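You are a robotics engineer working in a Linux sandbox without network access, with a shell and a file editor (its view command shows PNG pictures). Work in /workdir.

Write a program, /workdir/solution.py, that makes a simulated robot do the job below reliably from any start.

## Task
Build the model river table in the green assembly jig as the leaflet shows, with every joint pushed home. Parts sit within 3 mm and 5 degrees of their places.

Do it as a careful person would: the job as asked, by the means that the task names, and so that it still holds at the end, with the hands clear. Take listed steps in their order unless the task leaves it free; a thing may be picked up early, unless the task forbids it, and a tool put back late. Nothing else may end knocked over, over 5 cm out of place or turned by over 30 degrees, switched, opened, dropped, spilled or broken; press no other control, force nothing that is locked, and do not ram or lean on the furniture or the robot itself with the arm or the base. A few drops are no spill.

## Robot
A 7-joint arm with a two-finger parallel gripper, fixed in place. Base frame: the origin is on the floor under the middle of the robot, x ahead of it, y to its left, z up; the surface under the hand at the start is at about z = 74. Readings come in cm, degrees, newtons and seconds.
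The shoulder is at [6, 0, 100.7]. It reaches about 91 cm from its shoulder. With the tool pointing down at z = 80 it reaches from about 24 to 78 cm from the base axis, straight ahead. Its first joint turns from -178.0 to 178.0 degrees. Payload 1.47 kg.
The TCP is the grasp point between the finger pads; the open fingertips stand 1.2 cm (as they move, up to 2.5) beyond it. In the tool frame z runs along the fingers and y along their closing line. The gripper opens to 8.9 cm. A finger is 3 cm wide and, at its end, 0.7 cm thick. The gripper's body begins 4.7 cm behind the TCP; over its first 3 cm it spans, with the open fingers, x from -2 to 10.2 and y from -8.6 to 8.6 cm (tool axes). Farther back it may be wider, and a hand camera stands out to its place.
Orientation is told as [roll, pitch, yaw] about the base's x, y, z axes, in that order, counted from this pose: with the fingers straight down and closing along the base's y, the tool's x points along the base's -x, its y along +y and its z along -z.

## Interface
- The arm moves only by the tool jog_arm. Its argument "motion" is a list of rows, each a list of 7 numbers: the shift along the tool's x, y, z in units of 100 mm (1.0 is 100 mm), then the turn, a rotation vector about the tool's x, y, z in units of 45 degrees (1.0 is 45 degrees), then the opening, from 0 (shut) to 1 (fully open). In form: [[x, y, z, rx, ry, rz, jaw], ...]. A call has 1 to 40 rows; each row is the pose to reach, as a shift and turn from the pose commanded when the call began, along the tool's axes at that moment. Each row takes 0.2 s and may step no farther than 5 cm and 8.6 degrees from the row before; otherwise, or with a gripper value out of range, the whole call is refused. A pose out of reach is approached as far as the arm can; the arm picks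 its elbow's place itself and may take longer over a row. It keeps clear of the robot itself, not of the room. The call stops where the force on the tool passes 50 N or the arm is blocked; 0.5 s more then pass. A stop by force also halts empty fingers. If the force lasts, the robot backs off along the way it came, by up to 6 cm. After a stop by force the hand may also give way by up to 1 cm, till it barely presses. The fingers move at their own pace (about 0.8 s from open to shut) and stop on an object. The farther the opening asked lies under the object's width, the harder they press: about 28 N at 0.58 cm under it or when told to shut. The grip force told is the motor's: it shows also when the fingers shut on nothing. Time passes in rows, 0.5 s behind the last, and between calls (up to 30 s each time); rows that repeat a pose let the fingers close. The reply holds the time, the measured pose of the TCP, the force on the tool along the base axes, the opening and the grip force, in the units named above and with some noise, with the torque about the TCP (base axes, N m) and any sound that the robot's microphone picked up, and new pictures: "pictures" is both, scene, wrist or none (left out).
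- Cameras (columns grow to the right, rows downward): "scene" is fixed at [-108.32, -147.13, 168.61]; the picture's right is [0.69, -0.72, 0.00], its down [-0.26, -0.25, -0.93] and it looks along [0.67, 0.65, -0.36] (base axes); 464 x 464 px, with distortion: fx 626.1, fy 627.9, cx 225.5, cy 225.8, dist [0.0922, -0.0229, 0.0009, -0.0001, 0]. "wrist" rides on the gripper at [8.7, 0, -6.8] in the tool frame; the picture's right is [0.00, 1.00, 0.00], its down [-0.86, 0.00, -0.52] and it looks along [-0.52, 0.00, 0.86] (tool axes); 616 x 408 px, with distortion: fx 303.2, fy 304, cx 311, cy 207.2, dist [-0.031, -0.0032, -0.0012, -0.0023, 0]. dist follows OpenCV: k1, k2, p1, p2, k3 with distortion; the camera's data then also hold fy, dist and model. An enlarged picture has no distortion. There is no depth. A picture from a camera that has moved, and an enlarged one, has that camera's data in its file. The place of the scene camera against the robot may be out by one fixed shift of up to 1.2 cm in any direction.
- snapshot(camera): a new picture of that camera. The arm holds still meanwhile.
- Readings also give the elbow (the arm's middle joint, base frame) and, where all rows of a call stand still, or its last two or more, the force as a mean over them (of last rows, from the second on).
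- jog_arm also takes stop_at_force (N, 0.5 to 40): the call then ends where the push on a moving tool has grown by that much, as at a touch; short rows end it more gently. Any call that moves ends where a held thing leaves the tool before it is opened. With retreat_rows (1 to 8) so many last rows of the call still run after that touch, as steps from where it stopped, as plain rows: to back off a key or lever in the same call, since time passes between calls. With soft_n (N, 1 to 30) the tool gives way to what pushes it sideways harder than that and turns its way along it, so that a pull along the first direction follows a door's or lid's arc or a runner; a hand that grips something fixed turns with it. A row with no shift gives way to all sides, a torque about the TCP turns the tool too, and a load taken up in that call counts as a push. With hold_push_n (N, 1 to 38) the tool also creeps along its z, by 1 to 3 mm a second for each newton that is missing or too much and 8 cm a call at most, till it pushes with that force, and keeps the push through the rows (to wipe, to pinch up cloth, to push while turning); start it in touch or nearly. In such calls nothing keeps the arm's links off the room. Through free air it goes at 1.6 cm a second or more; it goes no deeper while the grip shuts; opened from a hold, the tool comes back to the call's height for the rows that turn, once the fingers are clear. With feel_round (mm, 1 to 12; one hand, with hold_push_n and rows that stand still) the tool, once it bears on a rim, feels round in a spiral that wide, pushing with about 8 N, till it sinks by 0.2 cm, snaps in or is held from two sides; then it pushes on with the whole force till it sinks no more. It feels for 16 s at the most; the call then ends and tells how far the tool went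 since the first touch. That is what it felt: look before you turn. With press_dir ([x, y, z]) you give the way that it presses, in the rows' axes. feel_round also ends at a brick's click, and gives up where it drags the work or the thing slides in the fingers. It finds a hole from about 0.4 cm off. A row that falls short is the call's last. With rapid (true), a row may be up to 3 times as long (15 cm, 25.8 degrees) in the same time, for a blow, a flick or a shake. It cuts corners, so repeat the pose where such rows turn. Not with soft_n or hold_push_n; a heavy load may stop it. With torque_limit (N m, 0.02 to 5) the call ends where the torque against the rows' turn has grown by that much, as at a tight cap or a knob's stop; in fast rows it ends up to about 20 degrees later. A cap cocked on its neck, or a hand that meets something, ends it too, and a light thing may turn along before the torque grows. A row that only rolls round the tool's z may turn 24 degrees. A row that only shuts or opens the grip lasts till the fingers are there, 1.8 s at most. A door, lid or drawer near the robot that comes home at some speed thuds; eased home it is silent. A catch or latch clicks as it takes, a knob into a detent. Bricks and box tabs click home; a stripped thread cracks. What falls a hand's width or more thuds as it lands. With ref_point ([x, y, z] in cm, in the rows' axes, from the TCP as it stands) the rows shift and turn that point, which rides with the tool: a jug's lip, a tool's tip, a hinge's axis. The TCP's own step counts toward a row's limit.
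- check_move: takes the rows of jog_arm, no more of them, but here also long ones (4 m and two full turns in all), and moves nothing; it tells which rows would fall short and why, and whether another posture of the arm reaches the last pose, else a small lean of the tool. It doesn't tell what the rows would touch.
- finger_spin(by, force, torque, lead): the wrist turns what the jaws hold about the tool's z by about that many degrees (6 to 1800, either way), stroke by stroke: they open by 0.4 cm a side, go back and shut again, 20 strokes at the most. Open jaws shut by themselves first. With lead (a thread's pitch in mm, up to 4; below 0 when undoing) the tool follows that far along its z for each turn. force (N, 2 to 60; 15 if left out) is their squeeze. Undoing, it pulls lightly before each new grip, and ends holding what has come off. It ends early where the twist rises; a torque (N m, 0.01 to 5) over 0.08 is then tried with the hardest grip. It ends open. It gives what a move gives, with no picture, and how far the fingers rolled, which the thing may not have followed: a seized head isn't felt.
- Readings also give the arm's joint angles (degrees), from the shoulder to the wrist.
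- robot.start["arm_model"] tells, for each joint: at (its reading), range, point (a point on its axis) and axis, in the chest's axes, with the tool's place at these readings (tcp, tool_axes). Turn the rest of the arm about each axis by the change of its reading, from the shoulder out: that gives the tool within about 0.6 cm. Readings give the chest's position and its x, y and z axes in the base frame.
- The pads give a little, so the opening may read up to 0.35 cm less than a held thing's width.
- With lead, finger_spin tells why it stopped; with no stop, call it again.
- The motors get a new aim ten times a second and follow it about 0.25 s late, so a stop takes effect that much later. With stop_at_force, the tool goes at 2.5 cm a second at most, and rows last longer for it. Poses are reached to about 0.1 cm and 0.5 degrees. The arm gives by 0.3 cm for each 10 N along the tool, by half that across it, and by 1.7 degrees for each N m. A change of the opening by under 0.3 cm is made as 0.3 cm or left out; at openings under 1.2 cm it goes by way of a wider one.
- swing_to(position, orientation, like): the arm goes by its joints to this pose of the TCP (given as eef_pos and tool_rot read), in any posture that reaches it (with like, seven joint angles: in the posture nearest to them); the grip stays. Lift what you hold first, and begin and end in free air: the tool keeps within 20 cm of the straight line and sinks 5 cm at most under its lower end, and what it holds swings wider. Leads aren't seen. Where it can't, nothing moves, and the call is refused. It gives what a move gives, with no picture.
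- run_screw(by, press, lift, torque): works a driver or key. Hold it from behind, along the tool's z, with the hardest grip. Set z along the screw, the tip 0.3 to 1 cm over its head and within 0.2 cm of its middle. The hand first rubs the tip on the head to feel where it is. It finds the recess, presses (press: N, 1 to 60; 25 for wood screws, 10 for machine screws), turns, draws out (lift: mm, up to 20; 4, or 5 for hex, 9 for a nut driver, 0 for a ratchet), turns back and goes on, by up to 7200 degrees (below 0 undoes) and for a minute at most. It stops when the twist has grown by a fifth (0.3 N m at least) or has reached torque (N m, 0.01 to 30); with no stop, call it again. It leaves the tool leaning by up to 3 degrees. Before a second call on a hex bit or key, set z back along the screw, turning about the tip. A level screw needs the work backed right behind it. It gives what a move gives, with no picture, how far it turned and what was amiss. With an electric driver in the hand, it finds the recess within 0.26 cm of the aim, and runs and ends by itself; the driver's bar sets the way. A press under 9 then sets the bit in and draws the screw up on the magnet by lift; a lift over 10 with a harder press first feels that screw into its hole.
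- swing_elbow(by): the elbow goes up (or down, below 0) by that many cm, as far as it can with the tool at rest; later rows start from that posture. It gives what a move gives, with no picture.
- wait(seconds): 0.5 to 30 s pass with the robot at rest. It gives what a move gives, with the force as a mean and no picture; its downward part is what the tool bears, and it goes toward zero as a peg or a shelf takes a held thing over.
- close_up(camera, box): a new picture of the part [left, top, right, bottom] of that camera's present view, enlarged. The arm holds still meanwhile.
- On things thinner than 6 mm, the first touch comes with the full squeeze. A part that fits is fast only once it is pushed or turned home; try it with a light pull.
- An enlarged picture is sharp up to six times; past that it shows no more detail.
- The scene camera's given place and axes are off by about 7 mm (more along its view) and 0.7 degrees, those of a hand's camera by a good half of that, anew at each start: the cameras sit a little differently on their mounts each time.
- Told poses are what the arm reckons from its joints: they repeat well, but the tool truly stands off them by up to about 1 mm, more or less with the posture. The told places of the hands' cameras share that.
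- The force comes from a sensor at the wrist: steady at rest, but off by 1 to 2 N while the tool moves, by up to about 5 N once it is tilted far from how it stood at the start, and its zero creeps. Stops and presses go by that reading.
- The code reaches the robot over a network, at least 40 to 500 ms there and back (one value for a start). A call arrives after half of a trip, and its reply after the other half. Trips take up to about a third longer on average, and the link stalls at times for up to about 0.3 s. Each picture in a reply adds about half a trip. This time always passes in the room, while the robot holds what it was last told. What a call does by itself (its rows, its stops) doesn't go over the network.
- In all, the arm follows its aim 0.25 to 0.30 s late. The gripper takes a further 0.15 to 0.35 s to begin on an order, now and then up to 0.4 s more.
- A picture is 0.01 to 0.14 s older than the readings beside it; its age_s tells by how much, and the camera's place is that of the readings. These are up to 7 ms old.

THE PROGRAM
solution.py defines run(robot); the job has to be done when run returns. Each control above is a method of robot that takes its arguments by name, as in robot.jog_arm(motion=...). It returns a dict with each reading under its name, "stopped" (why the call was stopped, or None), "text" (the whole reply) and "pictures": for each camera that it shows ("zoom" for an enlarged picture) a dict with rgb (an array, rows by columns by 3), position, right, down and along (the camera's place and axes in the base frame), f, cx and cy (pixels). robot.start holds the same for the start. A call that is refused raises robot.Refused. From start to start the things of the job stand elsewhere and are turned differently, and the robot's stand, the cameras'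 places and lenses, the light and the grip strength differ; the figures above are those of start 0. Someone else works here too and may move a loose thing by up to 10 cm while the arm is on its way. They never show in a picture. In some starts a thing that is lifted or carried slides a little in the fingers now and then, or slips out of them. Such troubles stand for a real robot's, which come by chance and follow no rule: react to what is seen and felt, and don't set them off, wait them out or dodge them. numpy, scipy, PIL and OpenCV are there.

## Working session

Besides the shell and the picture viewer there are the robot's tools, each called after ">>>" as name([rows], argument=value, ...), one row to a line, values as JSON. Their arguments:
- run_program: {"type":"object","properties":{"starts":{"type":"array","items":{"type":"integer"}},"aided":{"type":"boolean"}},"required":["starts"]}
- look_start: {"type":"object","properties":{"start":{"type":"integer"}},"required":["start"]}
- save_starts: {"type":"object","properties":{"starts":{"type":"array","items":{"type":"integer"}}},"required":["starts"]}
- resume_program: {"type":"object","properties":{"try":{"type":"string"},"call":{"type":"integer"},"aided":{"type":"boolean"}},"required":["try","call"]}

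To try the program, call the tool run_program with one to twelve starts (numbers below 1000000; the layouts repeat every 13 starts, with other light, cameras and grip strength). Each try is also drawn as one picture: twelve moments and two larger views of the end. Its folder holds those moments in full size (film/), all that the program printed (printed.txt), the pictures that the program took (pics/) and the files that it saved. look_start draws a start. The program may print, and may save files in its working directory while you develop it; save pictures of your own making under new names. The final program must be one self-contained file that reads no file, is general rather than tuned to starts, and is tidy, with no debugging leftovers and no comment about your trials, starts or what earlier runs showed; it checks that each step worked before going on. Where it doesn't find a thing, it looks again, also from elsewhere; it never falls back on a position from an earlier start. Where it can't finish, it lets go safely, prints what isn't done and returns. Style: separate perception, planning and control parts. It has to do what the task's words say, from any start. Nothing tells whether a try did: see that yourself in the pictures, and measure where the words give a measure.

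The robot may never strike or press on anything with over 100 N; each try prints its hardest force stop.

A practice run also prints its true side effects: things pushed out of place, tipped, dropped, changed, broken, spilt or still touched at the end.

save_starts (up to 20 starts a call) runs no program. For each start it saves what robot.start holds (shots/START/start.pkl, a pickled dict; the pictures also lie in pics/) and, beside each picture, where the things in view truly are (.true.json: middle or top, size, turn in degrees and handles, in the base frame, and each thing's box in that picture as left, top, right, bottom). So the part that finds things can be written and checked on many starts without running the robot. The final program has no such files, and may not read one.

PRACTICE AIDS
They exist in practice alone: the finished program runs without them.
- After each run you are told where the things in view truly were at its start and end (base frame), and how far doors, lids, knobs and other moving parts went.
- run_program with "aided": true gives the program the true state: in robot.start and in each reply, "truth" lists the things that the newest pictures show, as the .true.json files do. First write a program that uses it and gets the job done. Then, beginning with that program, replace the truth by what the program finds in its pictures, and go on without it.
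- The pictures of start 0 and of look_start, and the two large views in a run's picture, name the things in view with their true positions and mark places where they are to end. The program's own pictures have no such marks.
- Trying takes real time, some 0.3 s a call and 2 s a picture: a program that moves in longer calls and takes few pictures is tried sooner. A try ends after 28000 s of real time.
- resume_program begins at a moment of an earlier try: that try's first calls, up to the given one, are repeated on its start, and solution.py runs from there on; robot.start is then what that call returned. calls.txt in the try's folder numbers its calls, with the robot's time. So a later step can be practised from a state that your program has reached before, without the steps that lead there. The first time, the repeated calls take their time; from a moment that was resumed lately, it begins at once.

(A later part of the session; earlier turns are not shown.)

```bash
cd /workdir; cat src/30_locate.py src/40_kinematics.py src/45_plan.py
```

```text
ON_BENCH = (1.0, 1.0, 0.08, 0.1, 0.1, 6.0)      # leeway of a thing that lies flat


@dataclass(eq=False)
class Thing:
    kind: Kind
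    pose: np.ndarray
    seat: np.ndarray = None     # once it is fitted: the pose that the leaflet gives it

    @property
    def boxes(self):
        return self.kind.shape.boxes.at(self.pose)

    @property
    def middle(self):
        return carry(self.pose, self.kind.shape.centre)


def occluding(things):
    return [(thing.kind.shape, thing.pose) for thing in things]


def identify(plan, wanted, known, leeway=ON_BENCH):
    """Finds up to the wanted number of each kind on the bench, apart from the known things."""
    candidates = []
    for kind, count in wanted.items():
        rest = shift(z=BENCH - kind.shape.vertices[:, 2].min())
        for score, pose in plan.matches(kind, rest, 3 * count + 6 * (kind.material == "cherry")):
            if not overlaps(Thing(kind, pose), known):
                fit = fit_pose(kind.shape, pose, nearest_shots(plan.shots, pose[:3, 3], 2), leeway, 0.9)
                candidates.append((score * fit.support, Thing(kind, fit.pose)))
    found = []
    for merit, thing in sorted(candidates, key=lambda candidate: -candidate[0]):
        missing = wanted[thing.kind] - sum(other.kind is thing.kind for other in found)
        if merit > 0.22 and missing and not overlaps(thing, found):
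            found.append(thing)
    return found


def overlaps(thing, others):
    return any(thing.boxes.gap_to(other.boxes) < -0.7 for other in others)


def find_leaflet(plan, jig):
    """The leaflet stands behind the jig; its lower edge is where white paper meets the bench."""
    layer = plan.layer("paper", BENCH)
    half, best = int(26 / plan.CELL), (0.0, None)
    behind = carry(invert(jig), np.dstack([plan.grid, np.zeros(layer.shape)]))
    allowed = (behind[..., 1] > 6) & (behind[..., 1] < 35) & (np.abs(behind[..., 0]) < 30)
    for angle in heading(jig[:3, 0]) + np.arange(-30, 31, 2):
        def patch(*corners):
            mask = plan.outline([carry(turn(z=angle), box_corners(*corners))], half)
            return mask / mask.sum()
        kernel = (patch((-21, 0, 0), (21, 1.5, 0)) - 0.8 * patch((-21, -2, 0), (21, -0.3, 0))
                  - 0.1 * (patch((-24, 0, 0), (-21.5, 1.5, 0)) + patch((21.5, 0, 0), (24, 1.5, 0))))
        score = cv2.filter2D(layer, -1, kernel) * allowed
        cell = np.unravel_index(score.argmax(), score.shape)
        if score[cell] > best[0]:
            best = (score[cell], shift(*plan.grid[cell], BENCH) @ turn(z=angle))
    return Thing(LEAFLET, best[1]) if best[0] > 0.2 else None


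HOLDER_SLOTS = [(LEG, -7.5, 90), (LEG, -2.5, 90), (WEDGE, 2.8, 0), (WEDGE, 7.2, 0)]


def holder_contents(shots, holder, tint):
    """The legs and wedges that stand in the slotted block; the red wedges tell its two ends apart."""
    def redness(pose):
        tops = carry(pose, [(x, 0, z) for kind, x, _ in HOLDER_SLOTS if kind is WEDGE for z in (3.0, 4.0, 5.0)])
        return sum(sample(likeness(shot, "padauk", tint), shot.project(tops)[0][None]).sum()
                   for shot in nearest_shots(shots, holder.middle, 3))
    holder.pose = max(holder.pose, holder.pose @ turn(z=180), key=redness)
    return [Thing(kind, holder.pose @ shift(x, 0, 0.8) @ turn(z=angle)) for kind, x, angle in HOLDER_SLOTS]


def screw_cross(shot, expected, tint):
    """The pixel at the middle of the cross in the screw head near the expected point, or None."""
    pixel, depth = shot.project(expected)
    radius = 0.35 * shot.focal[0] / depth
    colours = shot.colours()
    metal = ndimage.binary_fill_holes(colours[..., 0] - tint[0] > -0.05)
    labels, _ = ndimage.label(ndimage.binary_opening(metal, iterations=max(1, int(0.15 * radius))))
    areas = np.bincount(labels.ravel()) / (np.pi * radius ** 2)
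    heads = [labels == label for label in np.nonzero((areas > 0.4) & (areas < 1.8))[0] if label]
    heads = [head for head in heads if np.linalg.norm(ndimage.center_of_mass(head)[::-1] - pixel) < 4 * radius]
    if len(heads) != 1:
        return None
    brush = cv2.getStructuringElement(cv2.MORPH_ELLIPSE, (int(0.6 * radius) | 1,) * 2)
    grooves = cv2.morphologyEx(colours[..., 2], cv2.MORPH_BLACKHAT, brush)
    grooves *= ndimage.binary_erosion(heads[0], iterations=max(1, int(0.15 * radius)))
    if grooves.max() < 0.3:
        return None
    return np.array(ndimage.center_of_mass(np.clip((grooves / grooves.max() - 0.3) / 0.3, 0, 1))[::-1])


def calibrate(sightings, jig):
    """The error of the camera's mount and the jig's pose, from (shot, screw, pixel) sightings."""
    def misses(unknowns):
        mount_error, screws = pose_of(unknowns[:6]), carry(jig @ pose_of(unknowns[6:]), JIG_SCREWS)
        errors = []
        for shot, screw, pixel in sightings:
            local = carry(invert(shot.told @ mount_error), screws[screw])
            errors.append(local[:2] - local[2] * (pixel - shot.middle) / shot.focal)
        return np.array(errors)
    leeway = np.array([0.5, 0.5, 0.5, 0.7, 0.7, 0.7, 2, 2, 0.3, 0.2, 0.2, 5])
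    unknowns = np.zeros(12)
    for scale in (0.1, 0.015):
        unknowns = least_squares(lambda x: np.r_[misses(x).ravel(), 0.01 * x / leeway], unknowns, loss="cauchy", f_scale=scale).x
    return pose_of(unknowns[:6]), jig @ pose_of(unknowns[6:]), np.linalg.norm(misses(unknowns), axis=1)


# ======================================================================================
# Planning
# ======================================================================================

class Kinematics:
    """The arm's joints, with the elbow kept straight above the line to the hand."""

    def __init__(self, start):
        model = start["arm_model"]
        chest = make_pose(start["chest position"], np.transpose(start["chest axes"]))
        self.reference, self.limits = np.array(model["at"]), np.array(model["range"])
        self.points, self.axes = carry(chest, model["point"]), unit(np.array(model["axis"]) @ chest[:3, :3].T)
        self.tool = chest @ make_pose(model["tcp"], np.transpose(model["tool_axes"]))
        self.shoulder = self.points[1]

    def forward(self, joints):
        """The tool's pose, and a point on and the direction of each joint's axis."""
        rotation, offset, points, axes = np.eye(3), np.zeros(3), [], []
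        for point, axis, angle in zip(self.points, self.axes, np.radians(joints - self.reference)):
            points.append(rotation @ point + offset)
            axes.append(rotation @ axis)
            rotation = rotation @ cv2.Rodrigues(axis * angle)[0]
            offset = points[-1] - rotation @ point
        return make_pose(offset, rotation) @ self.tool, np.array(points), np.array(axes)

    def polar(self, pose):
        """Distance from and direction about the shoulder's upright axis."""
        out = pose[:2, 3] - self.shoulder[:2]
        return np.linalg.norm(out), heading(out)

    def posture(self, pose):
        """Joint angles that reach the pose with room to spare at each joint, or None."""
        azimuth = self.polar(pose)[1]
        joints = np.array([azimuth, 10, 0, 100, 0, 70, wrap(azimuth + 90 - heading(-pose[:3, 1]))])
        for _ in range(40):
            reached, points, axes = self.forward(joints)
            error = np.r_[(pose[:3, 3] - reached[:3, 3]) / 30, cv2.Rodrigues(pose[:3, :3] @ reached[:3, :3].T)[0].ravel()]
            if np.linalg.norm(error) < 5e-4:
                joints[6] = wrap(joints[6])
                spare = np.array([5, 5, 5, 5, 5, 5, 15])
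                inside = (joints > self.limits[:, 0] + spare) & (joints < self.limits[:, 1] - spare)
                return joints if inside.all() and joints[3] > STRAIGHTEST_ELBOW else None
            jacobian = np.r_[np.cross(axes, reached[:3, 3] - points).T / 30, axes.T]
            jacobian[:, 2] = 0
            step = jacobian.T @ np.linalg.solve(jacobian @ jacobian.T + 1e-4 * np.eye(6), error)
            joints = joints + np.degrees(step) * min(1, 0.4 / np.abs(step).max())
        return None

    def forearm(self, joints):
        _, points, axes = self.forward(joints)
        elbow, wrist = points[3], points[5]
        along = unit(wrist - elbow)
        side = unit(np.cross(along, np.cross(axes[3], along)))
        return Boxes((elbow + wrist) / 2, np.c_[along, side, np.cross(along, side)],
                     (np.linalg.norm(wrist - elbow) / 2 + 5, 6.5, 6))


STRAIGHTEST_ELBOW = 36


@dataclass(frozen=True, eq=False)
class Step:
    """One part's place in the jig's frame: x to the right, y away from the robot."""
    kind: Kind
    seat: np.ndarray
    support: Kind               # what it is joined to
    joints: list                # where, in its own frame
    entry: float                # the height over its seat at which the joint begins


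def leaflet_steps():
    def pair(kind, offset, height, angle, *rest):
        return [Step(kind, turn(z=half) @ shift(*offset, height) @ turn(z=angle), *rest) for half in (0, 180)]

    def ends(x, z=0.0):
        return [(-x, 0, z), (x, 0, z)]
    return (pair(FOOT, (TRESTLE, 0), 0.0, 90, JIG, ends(6), 0.6)
            + [Step(RAIL, shift(z=0.5), FOOT, ends(TRESTLE, 0.7), 2.1)]
            + pair(LEG, (TRESTLE, 0), 1.25, 90, FOOT, ends(2.1, 1.35), 1.35)
            + [Step(STRETCHER, shift(z=5.55), LEG, ends(TRESTLE), 7.05)]
            + pair(WEDGE, (10.8, 0), 4.6, 0, STRETCHER, ends(0.7, 3.1), 3.15)
            + pair(BEARER, (TRESTLE, 0), 11.1, 90, LEG, ends(2.1), 1.5)
            + pair(WALNUT, (0, DOWEL), 12.7, 0, BEARER, ends(TRESTLE), 1.6)
            + [Step(RIVER, shift(z=12.7), WALNUT, [(x, y, 0) for x in (-10, 10) for y in (-2.5, 2.5)], 1.6)])


class World:
    """What is known of the things on the bench."""

    def __init__(self):
        self.things = []
        self.clutter = Boxes.spanning([])
        self.jig = None

    def loose(self, kind):
        return [thing for thing in self.things if thing.kind is kind and thing.seat is None]

    def others(self, *left_out):
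        return [thing for thing in self.things if thing not in left_out]

    def obstacles(self, *left_out):
        bench = Boxes.spanning([[(-200, -200, 0), (200, 200, BENCH)]])
        return Boxes.joined([bench, self.clutter] + [thing.boxes.grown(1.0 * (thing.kind is LEAFLET))
                                                     for thing in self.others(*left_out)])

    def seats(self, step):
        """The poses in which the step's part sits right."""
        return [self.jig.pose @ step.seat @ turn(z=half) for half in (0, 180)[:1 + step.kind.symmetric]]

    def supports(self, step):
        """For each joint of the step, the fitted thing that takes it."""
        fitted = [thing for thing in self.things if thing.kind is step.support and thing.seat is not None]
        return [min(fitted, key=lambda thing: np.linalg.norm(thing.middle - point))
                for point in carry(self.jig.pose @ step.seat, step.joints)]

    def target(self, step, seat, height=0.0):
        """The seat, shifted and turned on the level to suit where the supports are, at this height."""
        drawn = carry(shift(z=height) @ self.jig.pose @ step.seat, step.joints)
        actual = np.array([carry(thing.pose @ invert(thing.seat), point) for thing, point in zip(self.supports(step), drawn)])
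        a, b = (points[:, :2] - points[:, :2].mean(0) for points in (drawn, actual))
        angle = heading([(a * b).sum(), (a[:, 0] * b[:, 1] - a[:, 1] * b[:, 0]).sum()])
        return shift(*actual.mean(0)[:2]) @ turn(z=angle) @ shift(*-drawn.mean(0)[:2]) @ shift(z=height) @ seat


class Grip(NamedTuple):
    cost: float
    tool: np.ndarray            # the tool's pose in the part's frame
    width: float


def pinch(x, y, tip, width, yaw, lean=0.0):
    """The tool's pose with the fingers about (x, y), their lowest corner at the height `tip`."""
    raised = tip + 1.55 * abs(np.sin(np.radians(lean)))
    return shift(x, y, raised) @ turn(z=yaw) @ turn(y=lean) @ FINGERS_DOWN @ shift(z=-fingertip(width))


def grips(kind):
    """The ways to hold a part for fitting it, the best first. At yaw 0 the camera is towards -x."""
    found = []

    def add(places, tips, width, yaws, leans=(0,), y=0.0):
        for (i, x), (j, tip), yaw, lean in itertools.product(enumerate(places), enumerate(tips), yaws, leans):
            along = x * np.sign(np.cos(np.radians(yaw))) if kind.symmetric else x
            found.append(Grip(i + j + abs(lean) / 5, pinch(along, y, tip, width, yaw, lean), width))
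    if kind is FOOT:
        add((0, -2, 2), (0.7, 1.1), 2.6, (0, 180))
    elif kind is RAIL:
        add((-3.5, -2, 0, 2, 3.5), (0.5, 1.05), 1.6, (0, 180))
    elif kind is LEG:
        add((0,), (9.98,), 5.6, (90, 270), (0, -8, 8))
    elif kind is STRETCHER:
        add((-2.5, 0, 2.5), (0.6, 1.05), 2.4, (0, 180))
    elif kind is WEDGE:
        add((-1.15, 1.15), (3.5,), 0.7, (0, 180), (0, -8, 8, -15, 15))
    elif kind is BEARER:
        add((0, -2, 2), (0.25, 0.6, 1.03), 2.6, (0, 180))
    elif kind is WALNUT:
        for x, cost in ((2.8, 0), (-6.0, 2)):
            width = 2.2 + DOWEL - 0.05 - RIVER_BANK(x + np.linspace(-1.5, 1.5, 7)).min()
            found += [Grip(cost + j + (yaw == 0) * 0.5, pinch(x, 2.2 - width / 2, tip, width, yaw), width)
                      for j, tip in enumerate((0.25, 0.6, 1.03)) for yaw in (0, 180)]
    elif kind is RIVER:
        add((0,), (0.7, 1.03), 4.26, (11, 191))
    return sorted(found, key=lambda grip: grip.cost)


def view_pose(point, distance, yaw, pitch):
    """The tool's pose from which the camera has the point a little above the picture's middle."""
    attitude = turn(z=yaw) @ turn(y=pitch) @ FINGERS_DOWN
    seen = carry(attitude @ CAMERA_MOUNT, distance * unit(np.array([0, -0.08, 1])))
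    return shift(*(point - seen)) @ attitude


class Planner:
    """Checks poses and ways for reach and for room."""

    def __init__(self, kinematics, world):
        self.kinematics, self.world = kinematics, world

    def room(self, tool, gap, obstacles, load=None, joints=None):
        """The least gap between the obstacles and the arm with its load; below 0 if out of reach."""
        joints = self.kinematics.posture(tool) if joints is None else joints
        if joints is None:
            return -10.0
        carried = Boxes.joined([hand_boxes(gap)] + ([load] if load else []))
        return Boxes.joined([carried.at(tool), self.kinematics.forearm(joints)]).gap_to(obstacles)

    def opening(self, tool, width, obstacles, slacks):
        """The widest opening with which the hand can come down to the pose, or leave it; or None."""
        if self.room(tool, width, obstacles) < 0.08:
            return None
        for slack in slacks:
            gap = min(FULL_GAP, width + 2 * slack)
            if all(self.room(self.backed(tool, back), gap, obstacles) > 0.08 for back in (0, 1.5, 3)):
                return gap
        return None

    @staticmethod
    def backed(tool, distance):
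        return tool @ shift(z=-distance)

    def raised(self, tool, height, inward=0.0):
        """The pose at that height, drawn towards the shoulder as far as asked or as the reach needs."""
        radius, azimuth = self.kinematics.polar(tool)
        for pull in np.r_[inward + np.array([0, 1, 2, 4, 7, 11, 16]), -2, -4]:
            pose = turn(z=azimuth) @ shift(x=-min(pull, max(radius - 28, 0))) @ turn(z=-azimuth) @ tool
            pose[2, 3] = max(height, tool[2, 3])
            joints = self.kinematics.posture(pose)
            if joints is not None:
                return pose, joints
        return None

    def route(self, start, goal, gap, obstacles, load=None, step=3.0):
        """Poses up from the start, across as low as there is room for, and down to the goal."""
        def clear(poses, margin):
            return all(self.room(pose, gap, obstacles, load) >= margin for pose in poses)
        margins = [min(0.5, self.room(pose, gap, obstacles, load) - 0.1) for pose in (start, goal)]
        lowest = min(start[2, 3], goal[2, 3])
        for rise, inward in itertools.product((0, 2, 4, 7, 10, 14, 19, 25, 32, 40), (0, 8, 18)):
            first, second = (self.raised(pose, lowest + rise, inward) for pose in (start, goal))
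            if first is None or second is None:
                continue
            across = self.sweep(first[1], second[1], step)
            if all(self.room(pose, gap, obstacles, load, joints) >= 1.5 for pose, joints in across[::-1]):
                up, down = between(start, first[0], step), between(second[0], goal, step)
                if clear(between(start, first[0], 1.0), margins[0]) and clear(between(goal, second[0], 1.0), margins[1]):
                    return up + [pose for pose, _ in across[1:-1]] + [second[0]] + down
        return None

    def sweep(self, first, second, step):
        """Poses and joints on the even way between two postures, no step longer than asked."""
        count = int(np.abs(second - first).max() / 7) + 2
        while True:
            postures = np.linspace(first, second, count)
            poses = [self.kinematics.forward(joints)[0] for joints in postures]
            longest = np.max([np.divide(difference(a, b), (step, 7.5)) for a, b in zip(poses, poses[1:])])
            if longest <= 1:
                return list(zip(poses, postures))
            count = int(count * longest) + 1

    def choose_grip(self, thing, step):
        """A grip, its opening, and the seat, that leave room both where the part lies and where it goes."""
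        obstacles = self.world.obstacles(thing)
        for grip in grips(thing.kind):
            opening = self.opening(thing.pose @ grip.tool, grip.width, obstacles, (0.8, 0.5, 0.25))
            seats = [seat for seat in self.world.seats(step) if opening and self.can_fit(step, seat, grip, obstacles)]
            if seats:
                return grip, opening, min(seats, key=lambda seat: abs(self.kinematics.posture(seat @ grip.tool)[6]))
        return None

    def can_fit(self, step, seat, grip, obstacles):
        last = shift(z=release_height(step, grip)) @ seat @ grip.tool
        return (self.opening(last, grip.width, obstacles, (0.3,)) is not None
                and self.room(shift(z=step.entry + 1) @ seat @ grip.tool, grip.width, obstacles) > 0.08)


def release_height(step, grip):
    """How far over its seat a part has to be let go, because the fingers can't follow it."""
    return 1.75 - (grip.tool[2, 3] - fingertip(grip.width)) if step.kind is RIVER else 0.0
```

```bash
cd /workdir; cat src/60_arm.py src/65_eye.py src/80_job.py; cat dev/x_dev.py dev/build.sh
```

```text
# ======================================================================================
# Control
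# ======================================================================================

class Arm:
    """Sends moves to the robot and keeps track of the commanded pose, `aim`."""

    def __init__(self, robot):
        self.robot = robot
        self.kinematics = Kinematics(robot.start)
        self.reading = robot.start
        self.aim = self.pose
        self.opening = min(FULL_GAP, self.gap)

    @property
    def pose(self):
        rotation = Rotation.from_euler("xyz", self.reading["tool_rot"], degrees=True).as_matrix()
        return make_pose(self.reading["eef_pos"], rotation) @ FINGERS_DOWN

    @property
    def gap(self):
        return self.reading["finger_gap"]

    @property
    def force(self):
        return np.array(self.reading["contact_force"])

    def send(self, poses, **options):
        """One call, with a row for each pose. Tells whether it ran to its end."""
        back = invert(self.aim)
        rows = [np.r_[twist_of(back @ pose) / [10, 10, 10, 45, 45, 45], self.opening / FULL_GAP].tolist() for pose in poses]
        self.reading = self.robot.jog_arm(motion=rows, **{"pictures": "none", **options})
        distance, angle = difference(self.pose, poses[-1])
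        ended = not self.reading["stopped"] and distance < 1.5 and angle < 4
        self.aim = poses[-1] if ended else self.pose
        return ended

    def follow(self, poses, **options):
        """Goes through the poses, in as many calls as that takes."""
        batch = []
        for pose in poses:
            if len(batch) == 40 or (batch and difference(self.aim, pose)[1] > 150):
                if not self.send(batch, **options):
                    return False
                batch = []
            batch.append(pose)
        return self.send(batch, **options)

    def line(self, goal, step=3.0, **options):
        return self.follow(between(self.aim, goal, step), **options)

    def rest(self, rows=2, **options):
        return self.send([self.aim] * rows, **options)

    def swing(self, goal):
        """Goes by the joints, which also brings the elbow back over the hand."""
        joints = self.kinematics.posture(goal)
        angles = Rotation.from_matrix((goal @ FINGERS_DOWN)[:3, :3]).as_euler("xyz", degrees=True)
        self.reading = self.robot.swing_to(position=goal[:3, 3].tolist(), orientation=angles.tolist(), like=joints.tolist())
        self.aim = self.pose if self.reading["stopped"] else goal
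        return not self.reading["stopped"]


class Eye:
    """Takes pictures with the hand camera and measures things in them."""

    def __init__(self, arm):
        self.arm = arm
        self.mount_error = np.eye(4)
        self.tint = bench_tint(self.shot(arm.robot.start["pictures"]["wrist"]))

    def shot(self, picture):
        return Shot(picture, self.mount_error, self.arm.gap)

    def look(self):
        self.arm.rest(3, pictures="wrist")
        return self.shot(self.arm.reading["pictures"]["wrist"])

    def enlarge(self, wide, pixel, factor):
        size = np.array(wide.rgb.shape[1::-1], float)
        corner = np.clip(pixel - size / factor / 2, 0, size - size / factor)
        reply = self.arm.robot.close_up(camera="wrist", box=np.r_[corner, corner + size / factor].tolist())
        return self.shot(reply["pictures"]["zoom"])

    def details(self, wide, points, most):
        """Enlarged pictures that between them show most of the points."""
        pixels, depth = wide.project(points)
        factor = np.clip(np.median(depth) / wide.focal[0] / 0.018, 2, 6)
        half = np.array(wide.rgb.shape[1::-1]) / factor / 2 * 0.92
        shots, left = [], pixels
        while len(shots) < most and len(left) > 0.08 * len(pixels):
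            middles = np.concatenate([left[::5] + half * offset for offset in ((0, 0), (0, 0.8), (0, -0.8), (0.8, 0), (-0.8, 0))])
            inside = (np.abs(left - middles[:, None]) < half).all(2)
            chosen = inside[inside.sum(1).argmax()]
            shots.append(self.enlarge(wide, (left[chosen].min(0) + left[chosen].max(0)) / 2, factor))
            left = left[~chosen]
        return shots

    def measure(self, thing, others, leeway, reach, about=None, wide=None, earlier=(), most=3):
        """Fits a thing in the present view, then in enlarged pictures of it. Gives those, too."""
        shape, occluders = thing.kind.shape, occluding(other for other in others if other.boxes.gap_to(thing.boxes, 12) < 12)
        wide = wide or self.look()
        rough = fit_pose(shape, thing.pose, [wide, *earlier], leeway, reach, occluders, about)
        visible = visible_edges(shape, rough.pose, wide, occluders)
        if visible.sum() < 8:
            return rough, list(earlier)
        shots = self.details(wide, carry(rough.pose, shape.points[visible]), most) + list(earlier)
        return fit_pose(shape, thing.pose, shots, leeway, 0.2, occluders, about, rough.pose), shots


# ======================================================================================
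# The job
# ======================================================================================

FIRM_IN_HAND = (0.06, 0.06, 0.04, 0.3, 0.2, 1.0)        # leeways of a held part, in the tool's axes
SLID_IN_HAND = (0.5, 0.1, 0.5, 0.5, 5.0, 1.5)
IN_PLACE = (0.15, 0.15, 0.15, 1.5, 1.5, 1.5)


class Job:
    def __init__(self, robot):
        self.arm = Arm(robot)
        self.eye = Eye(self.arm)
        self.world = World()
        self.planner = Planner(self.arm.kinematics, self.world)
        self.held = None        # the thing in the fingers
        self.hold = None        # its pose in the tool's frame

    def load(self):
        return self.held.kind.shape.boxes.at(self.hold) if self.held else None

    def travel(self, goal):
        gap = self.arm.gap if self.held else self.arm.opening
        poses = self.planner.route(self.arm.aim, goal, gap, self.world.obstacles(self.held), self.load())
        if poses is None:
            raise Trouble("there is no clear way")
        if not self.arm.follow(poses) or not self.arm.swing(goal):
            raise Trouble(f"the move was stopped: {self.arm.reading['stopped']}")

    def set_opening(self, gap):
        self.arm.opening = gap
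        self.arm.rest(1)
        self.arm.rest(2)

    def overview(self, azimuth):
        point = carry(shift(*self.arm.kinematics.shoulder[:2], BENCH) @ turn(z=azimuth), (55, -10, 0))
        goal = view_pose(point, 51, azimuth - 90, 15)
        if not self.arm.swing(goal):
            raise Trouble("the move was stopped")
        return self.eye.look()

    def survey(self):
        arm, world, eye = self.arm, self.world, self.eye
        arm.opening = FULL_GAP
        arm.line(shift(z=max(0, 113 - arm.aim[2, 3])) @ arm.aim)
        start = arm.kinematics.polar(arm.aim)[1]
        shots, rough = [], (1, 1, 0.3, 0.3, 0.3, 5)
        for offset in (0, 25, -25, 50, -50, 75, -75):
            shots.append(self.overview(start + offset))
            found = identify(PlanView(shots, eye.tint, shots[-1].eye, 45), {JIG: 1}, [], rough)
            if found:
                break
        jig = world.jig = found[0]
        azimuth = arm.kinematics.polar(jig.pose)[1]
        shots = [self.overview(azimuth + offset) for offset in np.arange(-54, 73, 18)]
        plan = PlanView(shots, eye.tint, jig.middle, 72)
        jig.pose = identify(plan, {JIG: 1}, [], rough)[0].pose
        jig.pose = max(jig.pose, jig.pose @ turn(z=180), key=lambda pose: pose[:2, 1] @ jig.middle[:2])
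        jig.pose = shift(*jig.middle[:2], BENCH + JIG_PLATE) @ turn(z=heading(jig.pose[:3, 0]))
        leaflet = find_leaflet(plan, jig.pose)
        world.things = [jig, leaflet]
        found = identify(plan, {FOOT: 2, RAIL: 1, STRETCHER: 1, BEARER: 2, WALNUT: 2, RIVER: 1, HOLDER: 1}, world.things, rough)
        world.things += found
        world.things += holder_contents(shots, world.loose(HOLDER)[0], eye.tint)
        self.calibrate()
        for shot in shots:
            shot.pose = shot.told @ eye.mount_error
        for thing in found:
            flat = shift(*thing.pose[:2, 3], BENCH) @ turn(z=heading(thing.pose[:3, 0]))
            thing.pose = fit_pose(thing.kind.shape, flat, nearest_shots(shots, thing.middle, 2), ON_BENCH, 1.2).pose
        world.things[-4:] = holder_contents(shots, world.loose(HOLDER)[0], eye.tint)

    def calibrate(self):
        jig, eye, sightings = self.world.jig, self.eye, []
        azimuth = self.arm.kinematics.polar(jig.pose)[1]
        for yaw, pitch in ((45, 0), (100, 22), (155, -10), (205, 22), (260, -10), (315, 15)):
            try:
                self.travel(view_pose(jig.pose[:3, 3], 25, azimuth + yaw, pitch))
            except Trouble as trouble:
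                log("calibration view left out", yaw, trouble)
                continue
            wide, screws = eye.look(), carry(jig.pose, JIG_SCREWS)
            for screw in np.nonzero(wide.sees(screws))[0]:
                shot = eye.enlarge(wide, wide.project(screws[screw])[0], 6)
                pixel = screw_cross(shot, screws[screw], eye.tint)
                if pixel is not None:
                    sightings.append((shot, screw, pixel))
        eye.mount_error, jig.pose, misses = calibrate(sightings, jig.pose)
        jig.seat = jig.pose
        log("calibration", len(sightings), twist_of(eye.mount_error), twist_of(jig.pose), np.percentile(misses, [50, 80, 100]))

    def view_points(self, point, distance, pitch, facing):
        """Reachable view poses with room, those that look along the heading `facing` first."""
        obstacles = self.world.obstacles()
        for offset in (0, 20, -20, 45, -45, 70, -70):
            pose = view_pose(point, distance, facing + offset, pitch)
            if self.planner.room(pose, FULL_GAP, obstacles) > 1.5:
                return pose
        return None

    def inspect(self, thing, leeway=IN_PLACE):
        """Measures a thing in the jig from two sides."""
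        base, shots = heading(self.world.jig.pose[:3, 0]), []
        outer = carry(invert(self.world.jig.pose), thing.middle)[0]
        facings = (225, 140) if outer > 3 else (-45, 40) if outer < -3 else (-55, 235)
        for facing, pitch in zip(facings, (-5, -15)):
            pose = self.view_points(thing.middle, 15 + 0.4 * thing.kind.shape.size.max(), pitch, base + facing)
            if pose is not None:
                self.travel(pose)
                fit, shots = self.eye.measure(thing, self.world.others(thing), leeway, 0.5, earlier=shots)
        keep("inspect", thing, self.world, shots, fit)
        return fit

    def search(self, thing):
        """Looks for a thing that is not where it was."""
        world, shots = self.world, []
        self.set_opening(FULL_GAP)
        point = np.r_[thing.middle[:2], BENCH]
        azimuth = self.arm.kinematics.polar(thing.pose)[1]
        for facing in (azimuth + 100, azimuth + 260):
            pose = self.view_points(point, 40, 10, facing)
            if pose is not None:
                self.travel(pose)
                shots.append(self.eye.look())
        found = identify(PlanView(shots, self.eye.tint, point, 32), {thing.kind: 1}, world.others(thing))
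        if not found:
            raise Trouble(f"the {thing.kind.name} is nowhere to be seen")
        log("moved by", twist_of(invert(thing.pose) @ found[0].pose))
        thing.pose = found[0].pose

    def pick(self, step):
        arm, world = self.arm, self.world
        for thing in sorted(world.loose(step.kind), key=lambda thing: arm.kinematics.polar(thing.pose)[0]):
            choice = self.planner.choose_grip(thing, step)
            if choice:
                break
        else:
            raise Trouble("no grip")
        grip, opening, seat = choice
        hover = self.planner.raised(thing.pose @ grip.tool, (thing.pose @ grip.tool)[2, 3] + 8)[0]
        self.travel(hover)
        leeway = (0.5, 0.5, 0.05, 2, 2, 3) if thing.kind in (LEG, WEDGE) else ON_BENCH
        fit, shots = self.eye.measure(thing, world.others(thing), leeway, 0.9)
        log("found", step.kind.name, twist_of(invert(thing.pose) @ fit.pose), fit.support, fit.weakest)
        keep("found", thing, world, shots, fit)
        if not fit.sound:
            self.search(thing)
            return self.pick(step)
        thing.pose = fit.pose
        grip, opening, seat = self.planner.choose_grip(thing, step)
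        goal = thing.pose @ grip.tool
        self.set_opening(opening)
        self.travel(self.planner.backed(goal, 3))
        arrived = arm.line(goal, 0.5, stop_at_force=8)
        fit = fit_pose(thing.kind.shape, thing.pose, [self.eye.look()], leeway, 0.4, occluding(world.others(thing)))
        log("at grip", grip.cost, opening, twist_of(invert(goal) @ arm.pose), arm.reading["stopped"], fit.support, fit.weakest, twist_of(invert(thing.pose) @ fit.pose))
        if not arrived or not fit.sound:
            arm.line(self.planner.backed(arm.aim, 5), 1.0)
            self.search(thing)
            return self.pick(step)
        self.set_opening(0)
        log("shut", arm.gap, arm.reading["gripper_force"], arm.force)
        self.held, self.hold = thing, invert(arm.pose) @ thing.pose
        arm.line(shift(z=2.0) @ arm.aim, 0.5)
        self.measure_hold()
        return grip, seat

    def measure_hold(self, wide=None):
        wide = wide or self.eye.look()
        thing, about = self.held, invert(self.hold)
        thing.pose = wide.tool @ self.hold
        slid, shots = self.eye.measure(thing, self.world.others(thing), SLID_IN_HAND, 0.5, about, wide)
        kept = fit_pose(thing.kind.shape, thing.pose, shots, FIRM_IN_HAND, 0.2, occluding(self.world.others(thing)), about)
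        fit = slid if slid.support > kept.support + 0.08 or not kept.sound else kept
        keep("hold", thing, self.world, shots, fit)
        log("hold", *[x for f in (kept, slid) for x in (twist_of(invert(wide.tool) @ f.pose @ about), f.support, f.weakest)], "SLID" * (fit is slid))
        thing.pose, self.hold = fit.pose, invert(wide.tool) @ fit.pose
        return fit

    def steer(self, goal):
        """Brings the held part to the pose, as closely as the arm's steps allow."""
        arm = self.arm
        arm.line(goal @ invert(self.hold), 1.0)
        arm.rest()
        log("steer", twist_of(invert(goal) @ arm.pose @ self.hold))

    def place(self, step, grip, seat):
        arm, world, thing = self.arm, self.world, self.held
        self.travel(world.target(step, seat, step.entry + 1.0) @ invert(self.hold))
        self.measure_hold()
        self.steer(world.target(step, seat, step.entry + 0.3))
        low = release_height(step, grip)
        target = world.target(step, seat, low)

        def report(tag):
            extra = [line for line in arm.reading["text"].split("\n") if not line.startswith(("time_s", "eef", "tool_rot", "contact", "wrist", "finger", "gripper", "joint", "elbow", "chest"))]
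            arm.rest(3)
            log(tag, twist_of(invert(target) @ arm.pose @ self.hold), arm.force, arm.reading["wrist_torque"], arm.gap, extra)
        arm.line(shift(z=-0.25) @ target @ invert(self.hold), 0.2, stop_at_force=6)
        report("down")
        if (arm.pose @ self.hold)[2, 3] - target[2, 3] > 0.2:
            arm.rest(5, hold_push_n=10, feel_round=2)
            arm.aim = arm.pose
            report("felt")
            arm.line(shift(z=target[2, 3] - 0.25 - (arm.aim @ self.hold)[2, 3]) @ arm.aim, 0.2, stop_at_force=6)
            report("down")
        if not low:
            arm.rest(12, hold_push_n=20)
            report("pushed")
            arm.aim = shift(z=-arm.force[2] * 0.03) @ arm.pose
            arm.line(shift(z=arm.force[2] * 0.03 + 0.3) @ arm.aim, 0.1)
            report("pulled")
            arm.line(shift(z=-0.6) @ arm.aim, 0.1, stop_at_force=12)
            report("pushed")
        self.measure_hold()
        self.set_opening(grip.width + 0.9)
        thing.pose, thing.seat, self.held = world.target(step, seat), seat, None
        arm.line(self.planner.backed(arm.aim, 5), 1.0)
        self.set_opening(FULL_GAP)
        fit = self.inspect(thing)
        thing.pose = fit.pose
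        log("fitted", thing.kind.name, twist_of(invert(world.jig.pose) @ fit.pose @ invert(seat) @ world.jig.pose @ shift(*step.seat[:3, 3]))
            - np.r_[step.seat[:3, 3], 0, 0, 0], fit.support, fit.weakest)


import pickle, os, time, traceback
np.set_printoptions(precision=2, suppress=True, linewidth=200)
_N = [0]
def log(*a):
    print(*[round(float(x), 2) if isinstance(x, (float, np.floating)) else x for x in a])
def keep(tag, thing, world, shots, fit):
    _N[0] += 1
    def pack(s): return {k: (v if k != 'fingers' else vars(v)) for k, v in vars(s).items() if k != '_blurred'}
    pickle.dump(dict(kind=thing.kind.name, guess=thing.pose, pose=fit.pose, others=[(t.kind.name, t.pose, t.seat) for t in world.others(thing)],
                     shots=[pack(s) for s in shots]), open(f'k{_N[0]:03d}_{tag}_{thing.kind.name.replace(" ", "")}.pkl', 'wb'))
KINDS = {k.name: k for k in (FOOT, RAIL, LEG, STRETCHER, WEDGE, BEARER, WALNUT, RIVER, JIG, HOLDER, LEAFLET)}
def run(robot):
    job = Job(robot)
    try:
        job.survey()
        for i, step in enumerate(leaflet_steps()):
            log('==== step', i, step.kind.name, 't', job.arm.reading['time_s'])
            job.place(step, *job.pick(step))
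    except Exception:
        print(traceback.format_exc()[-900:])
#!/bin/bash
cd /workdir; cat src/[0-9]*.py $@ > solution.py; python3 -c "import ast;ast.parse(open('solution.py').read())"; wc -l solution.py
```

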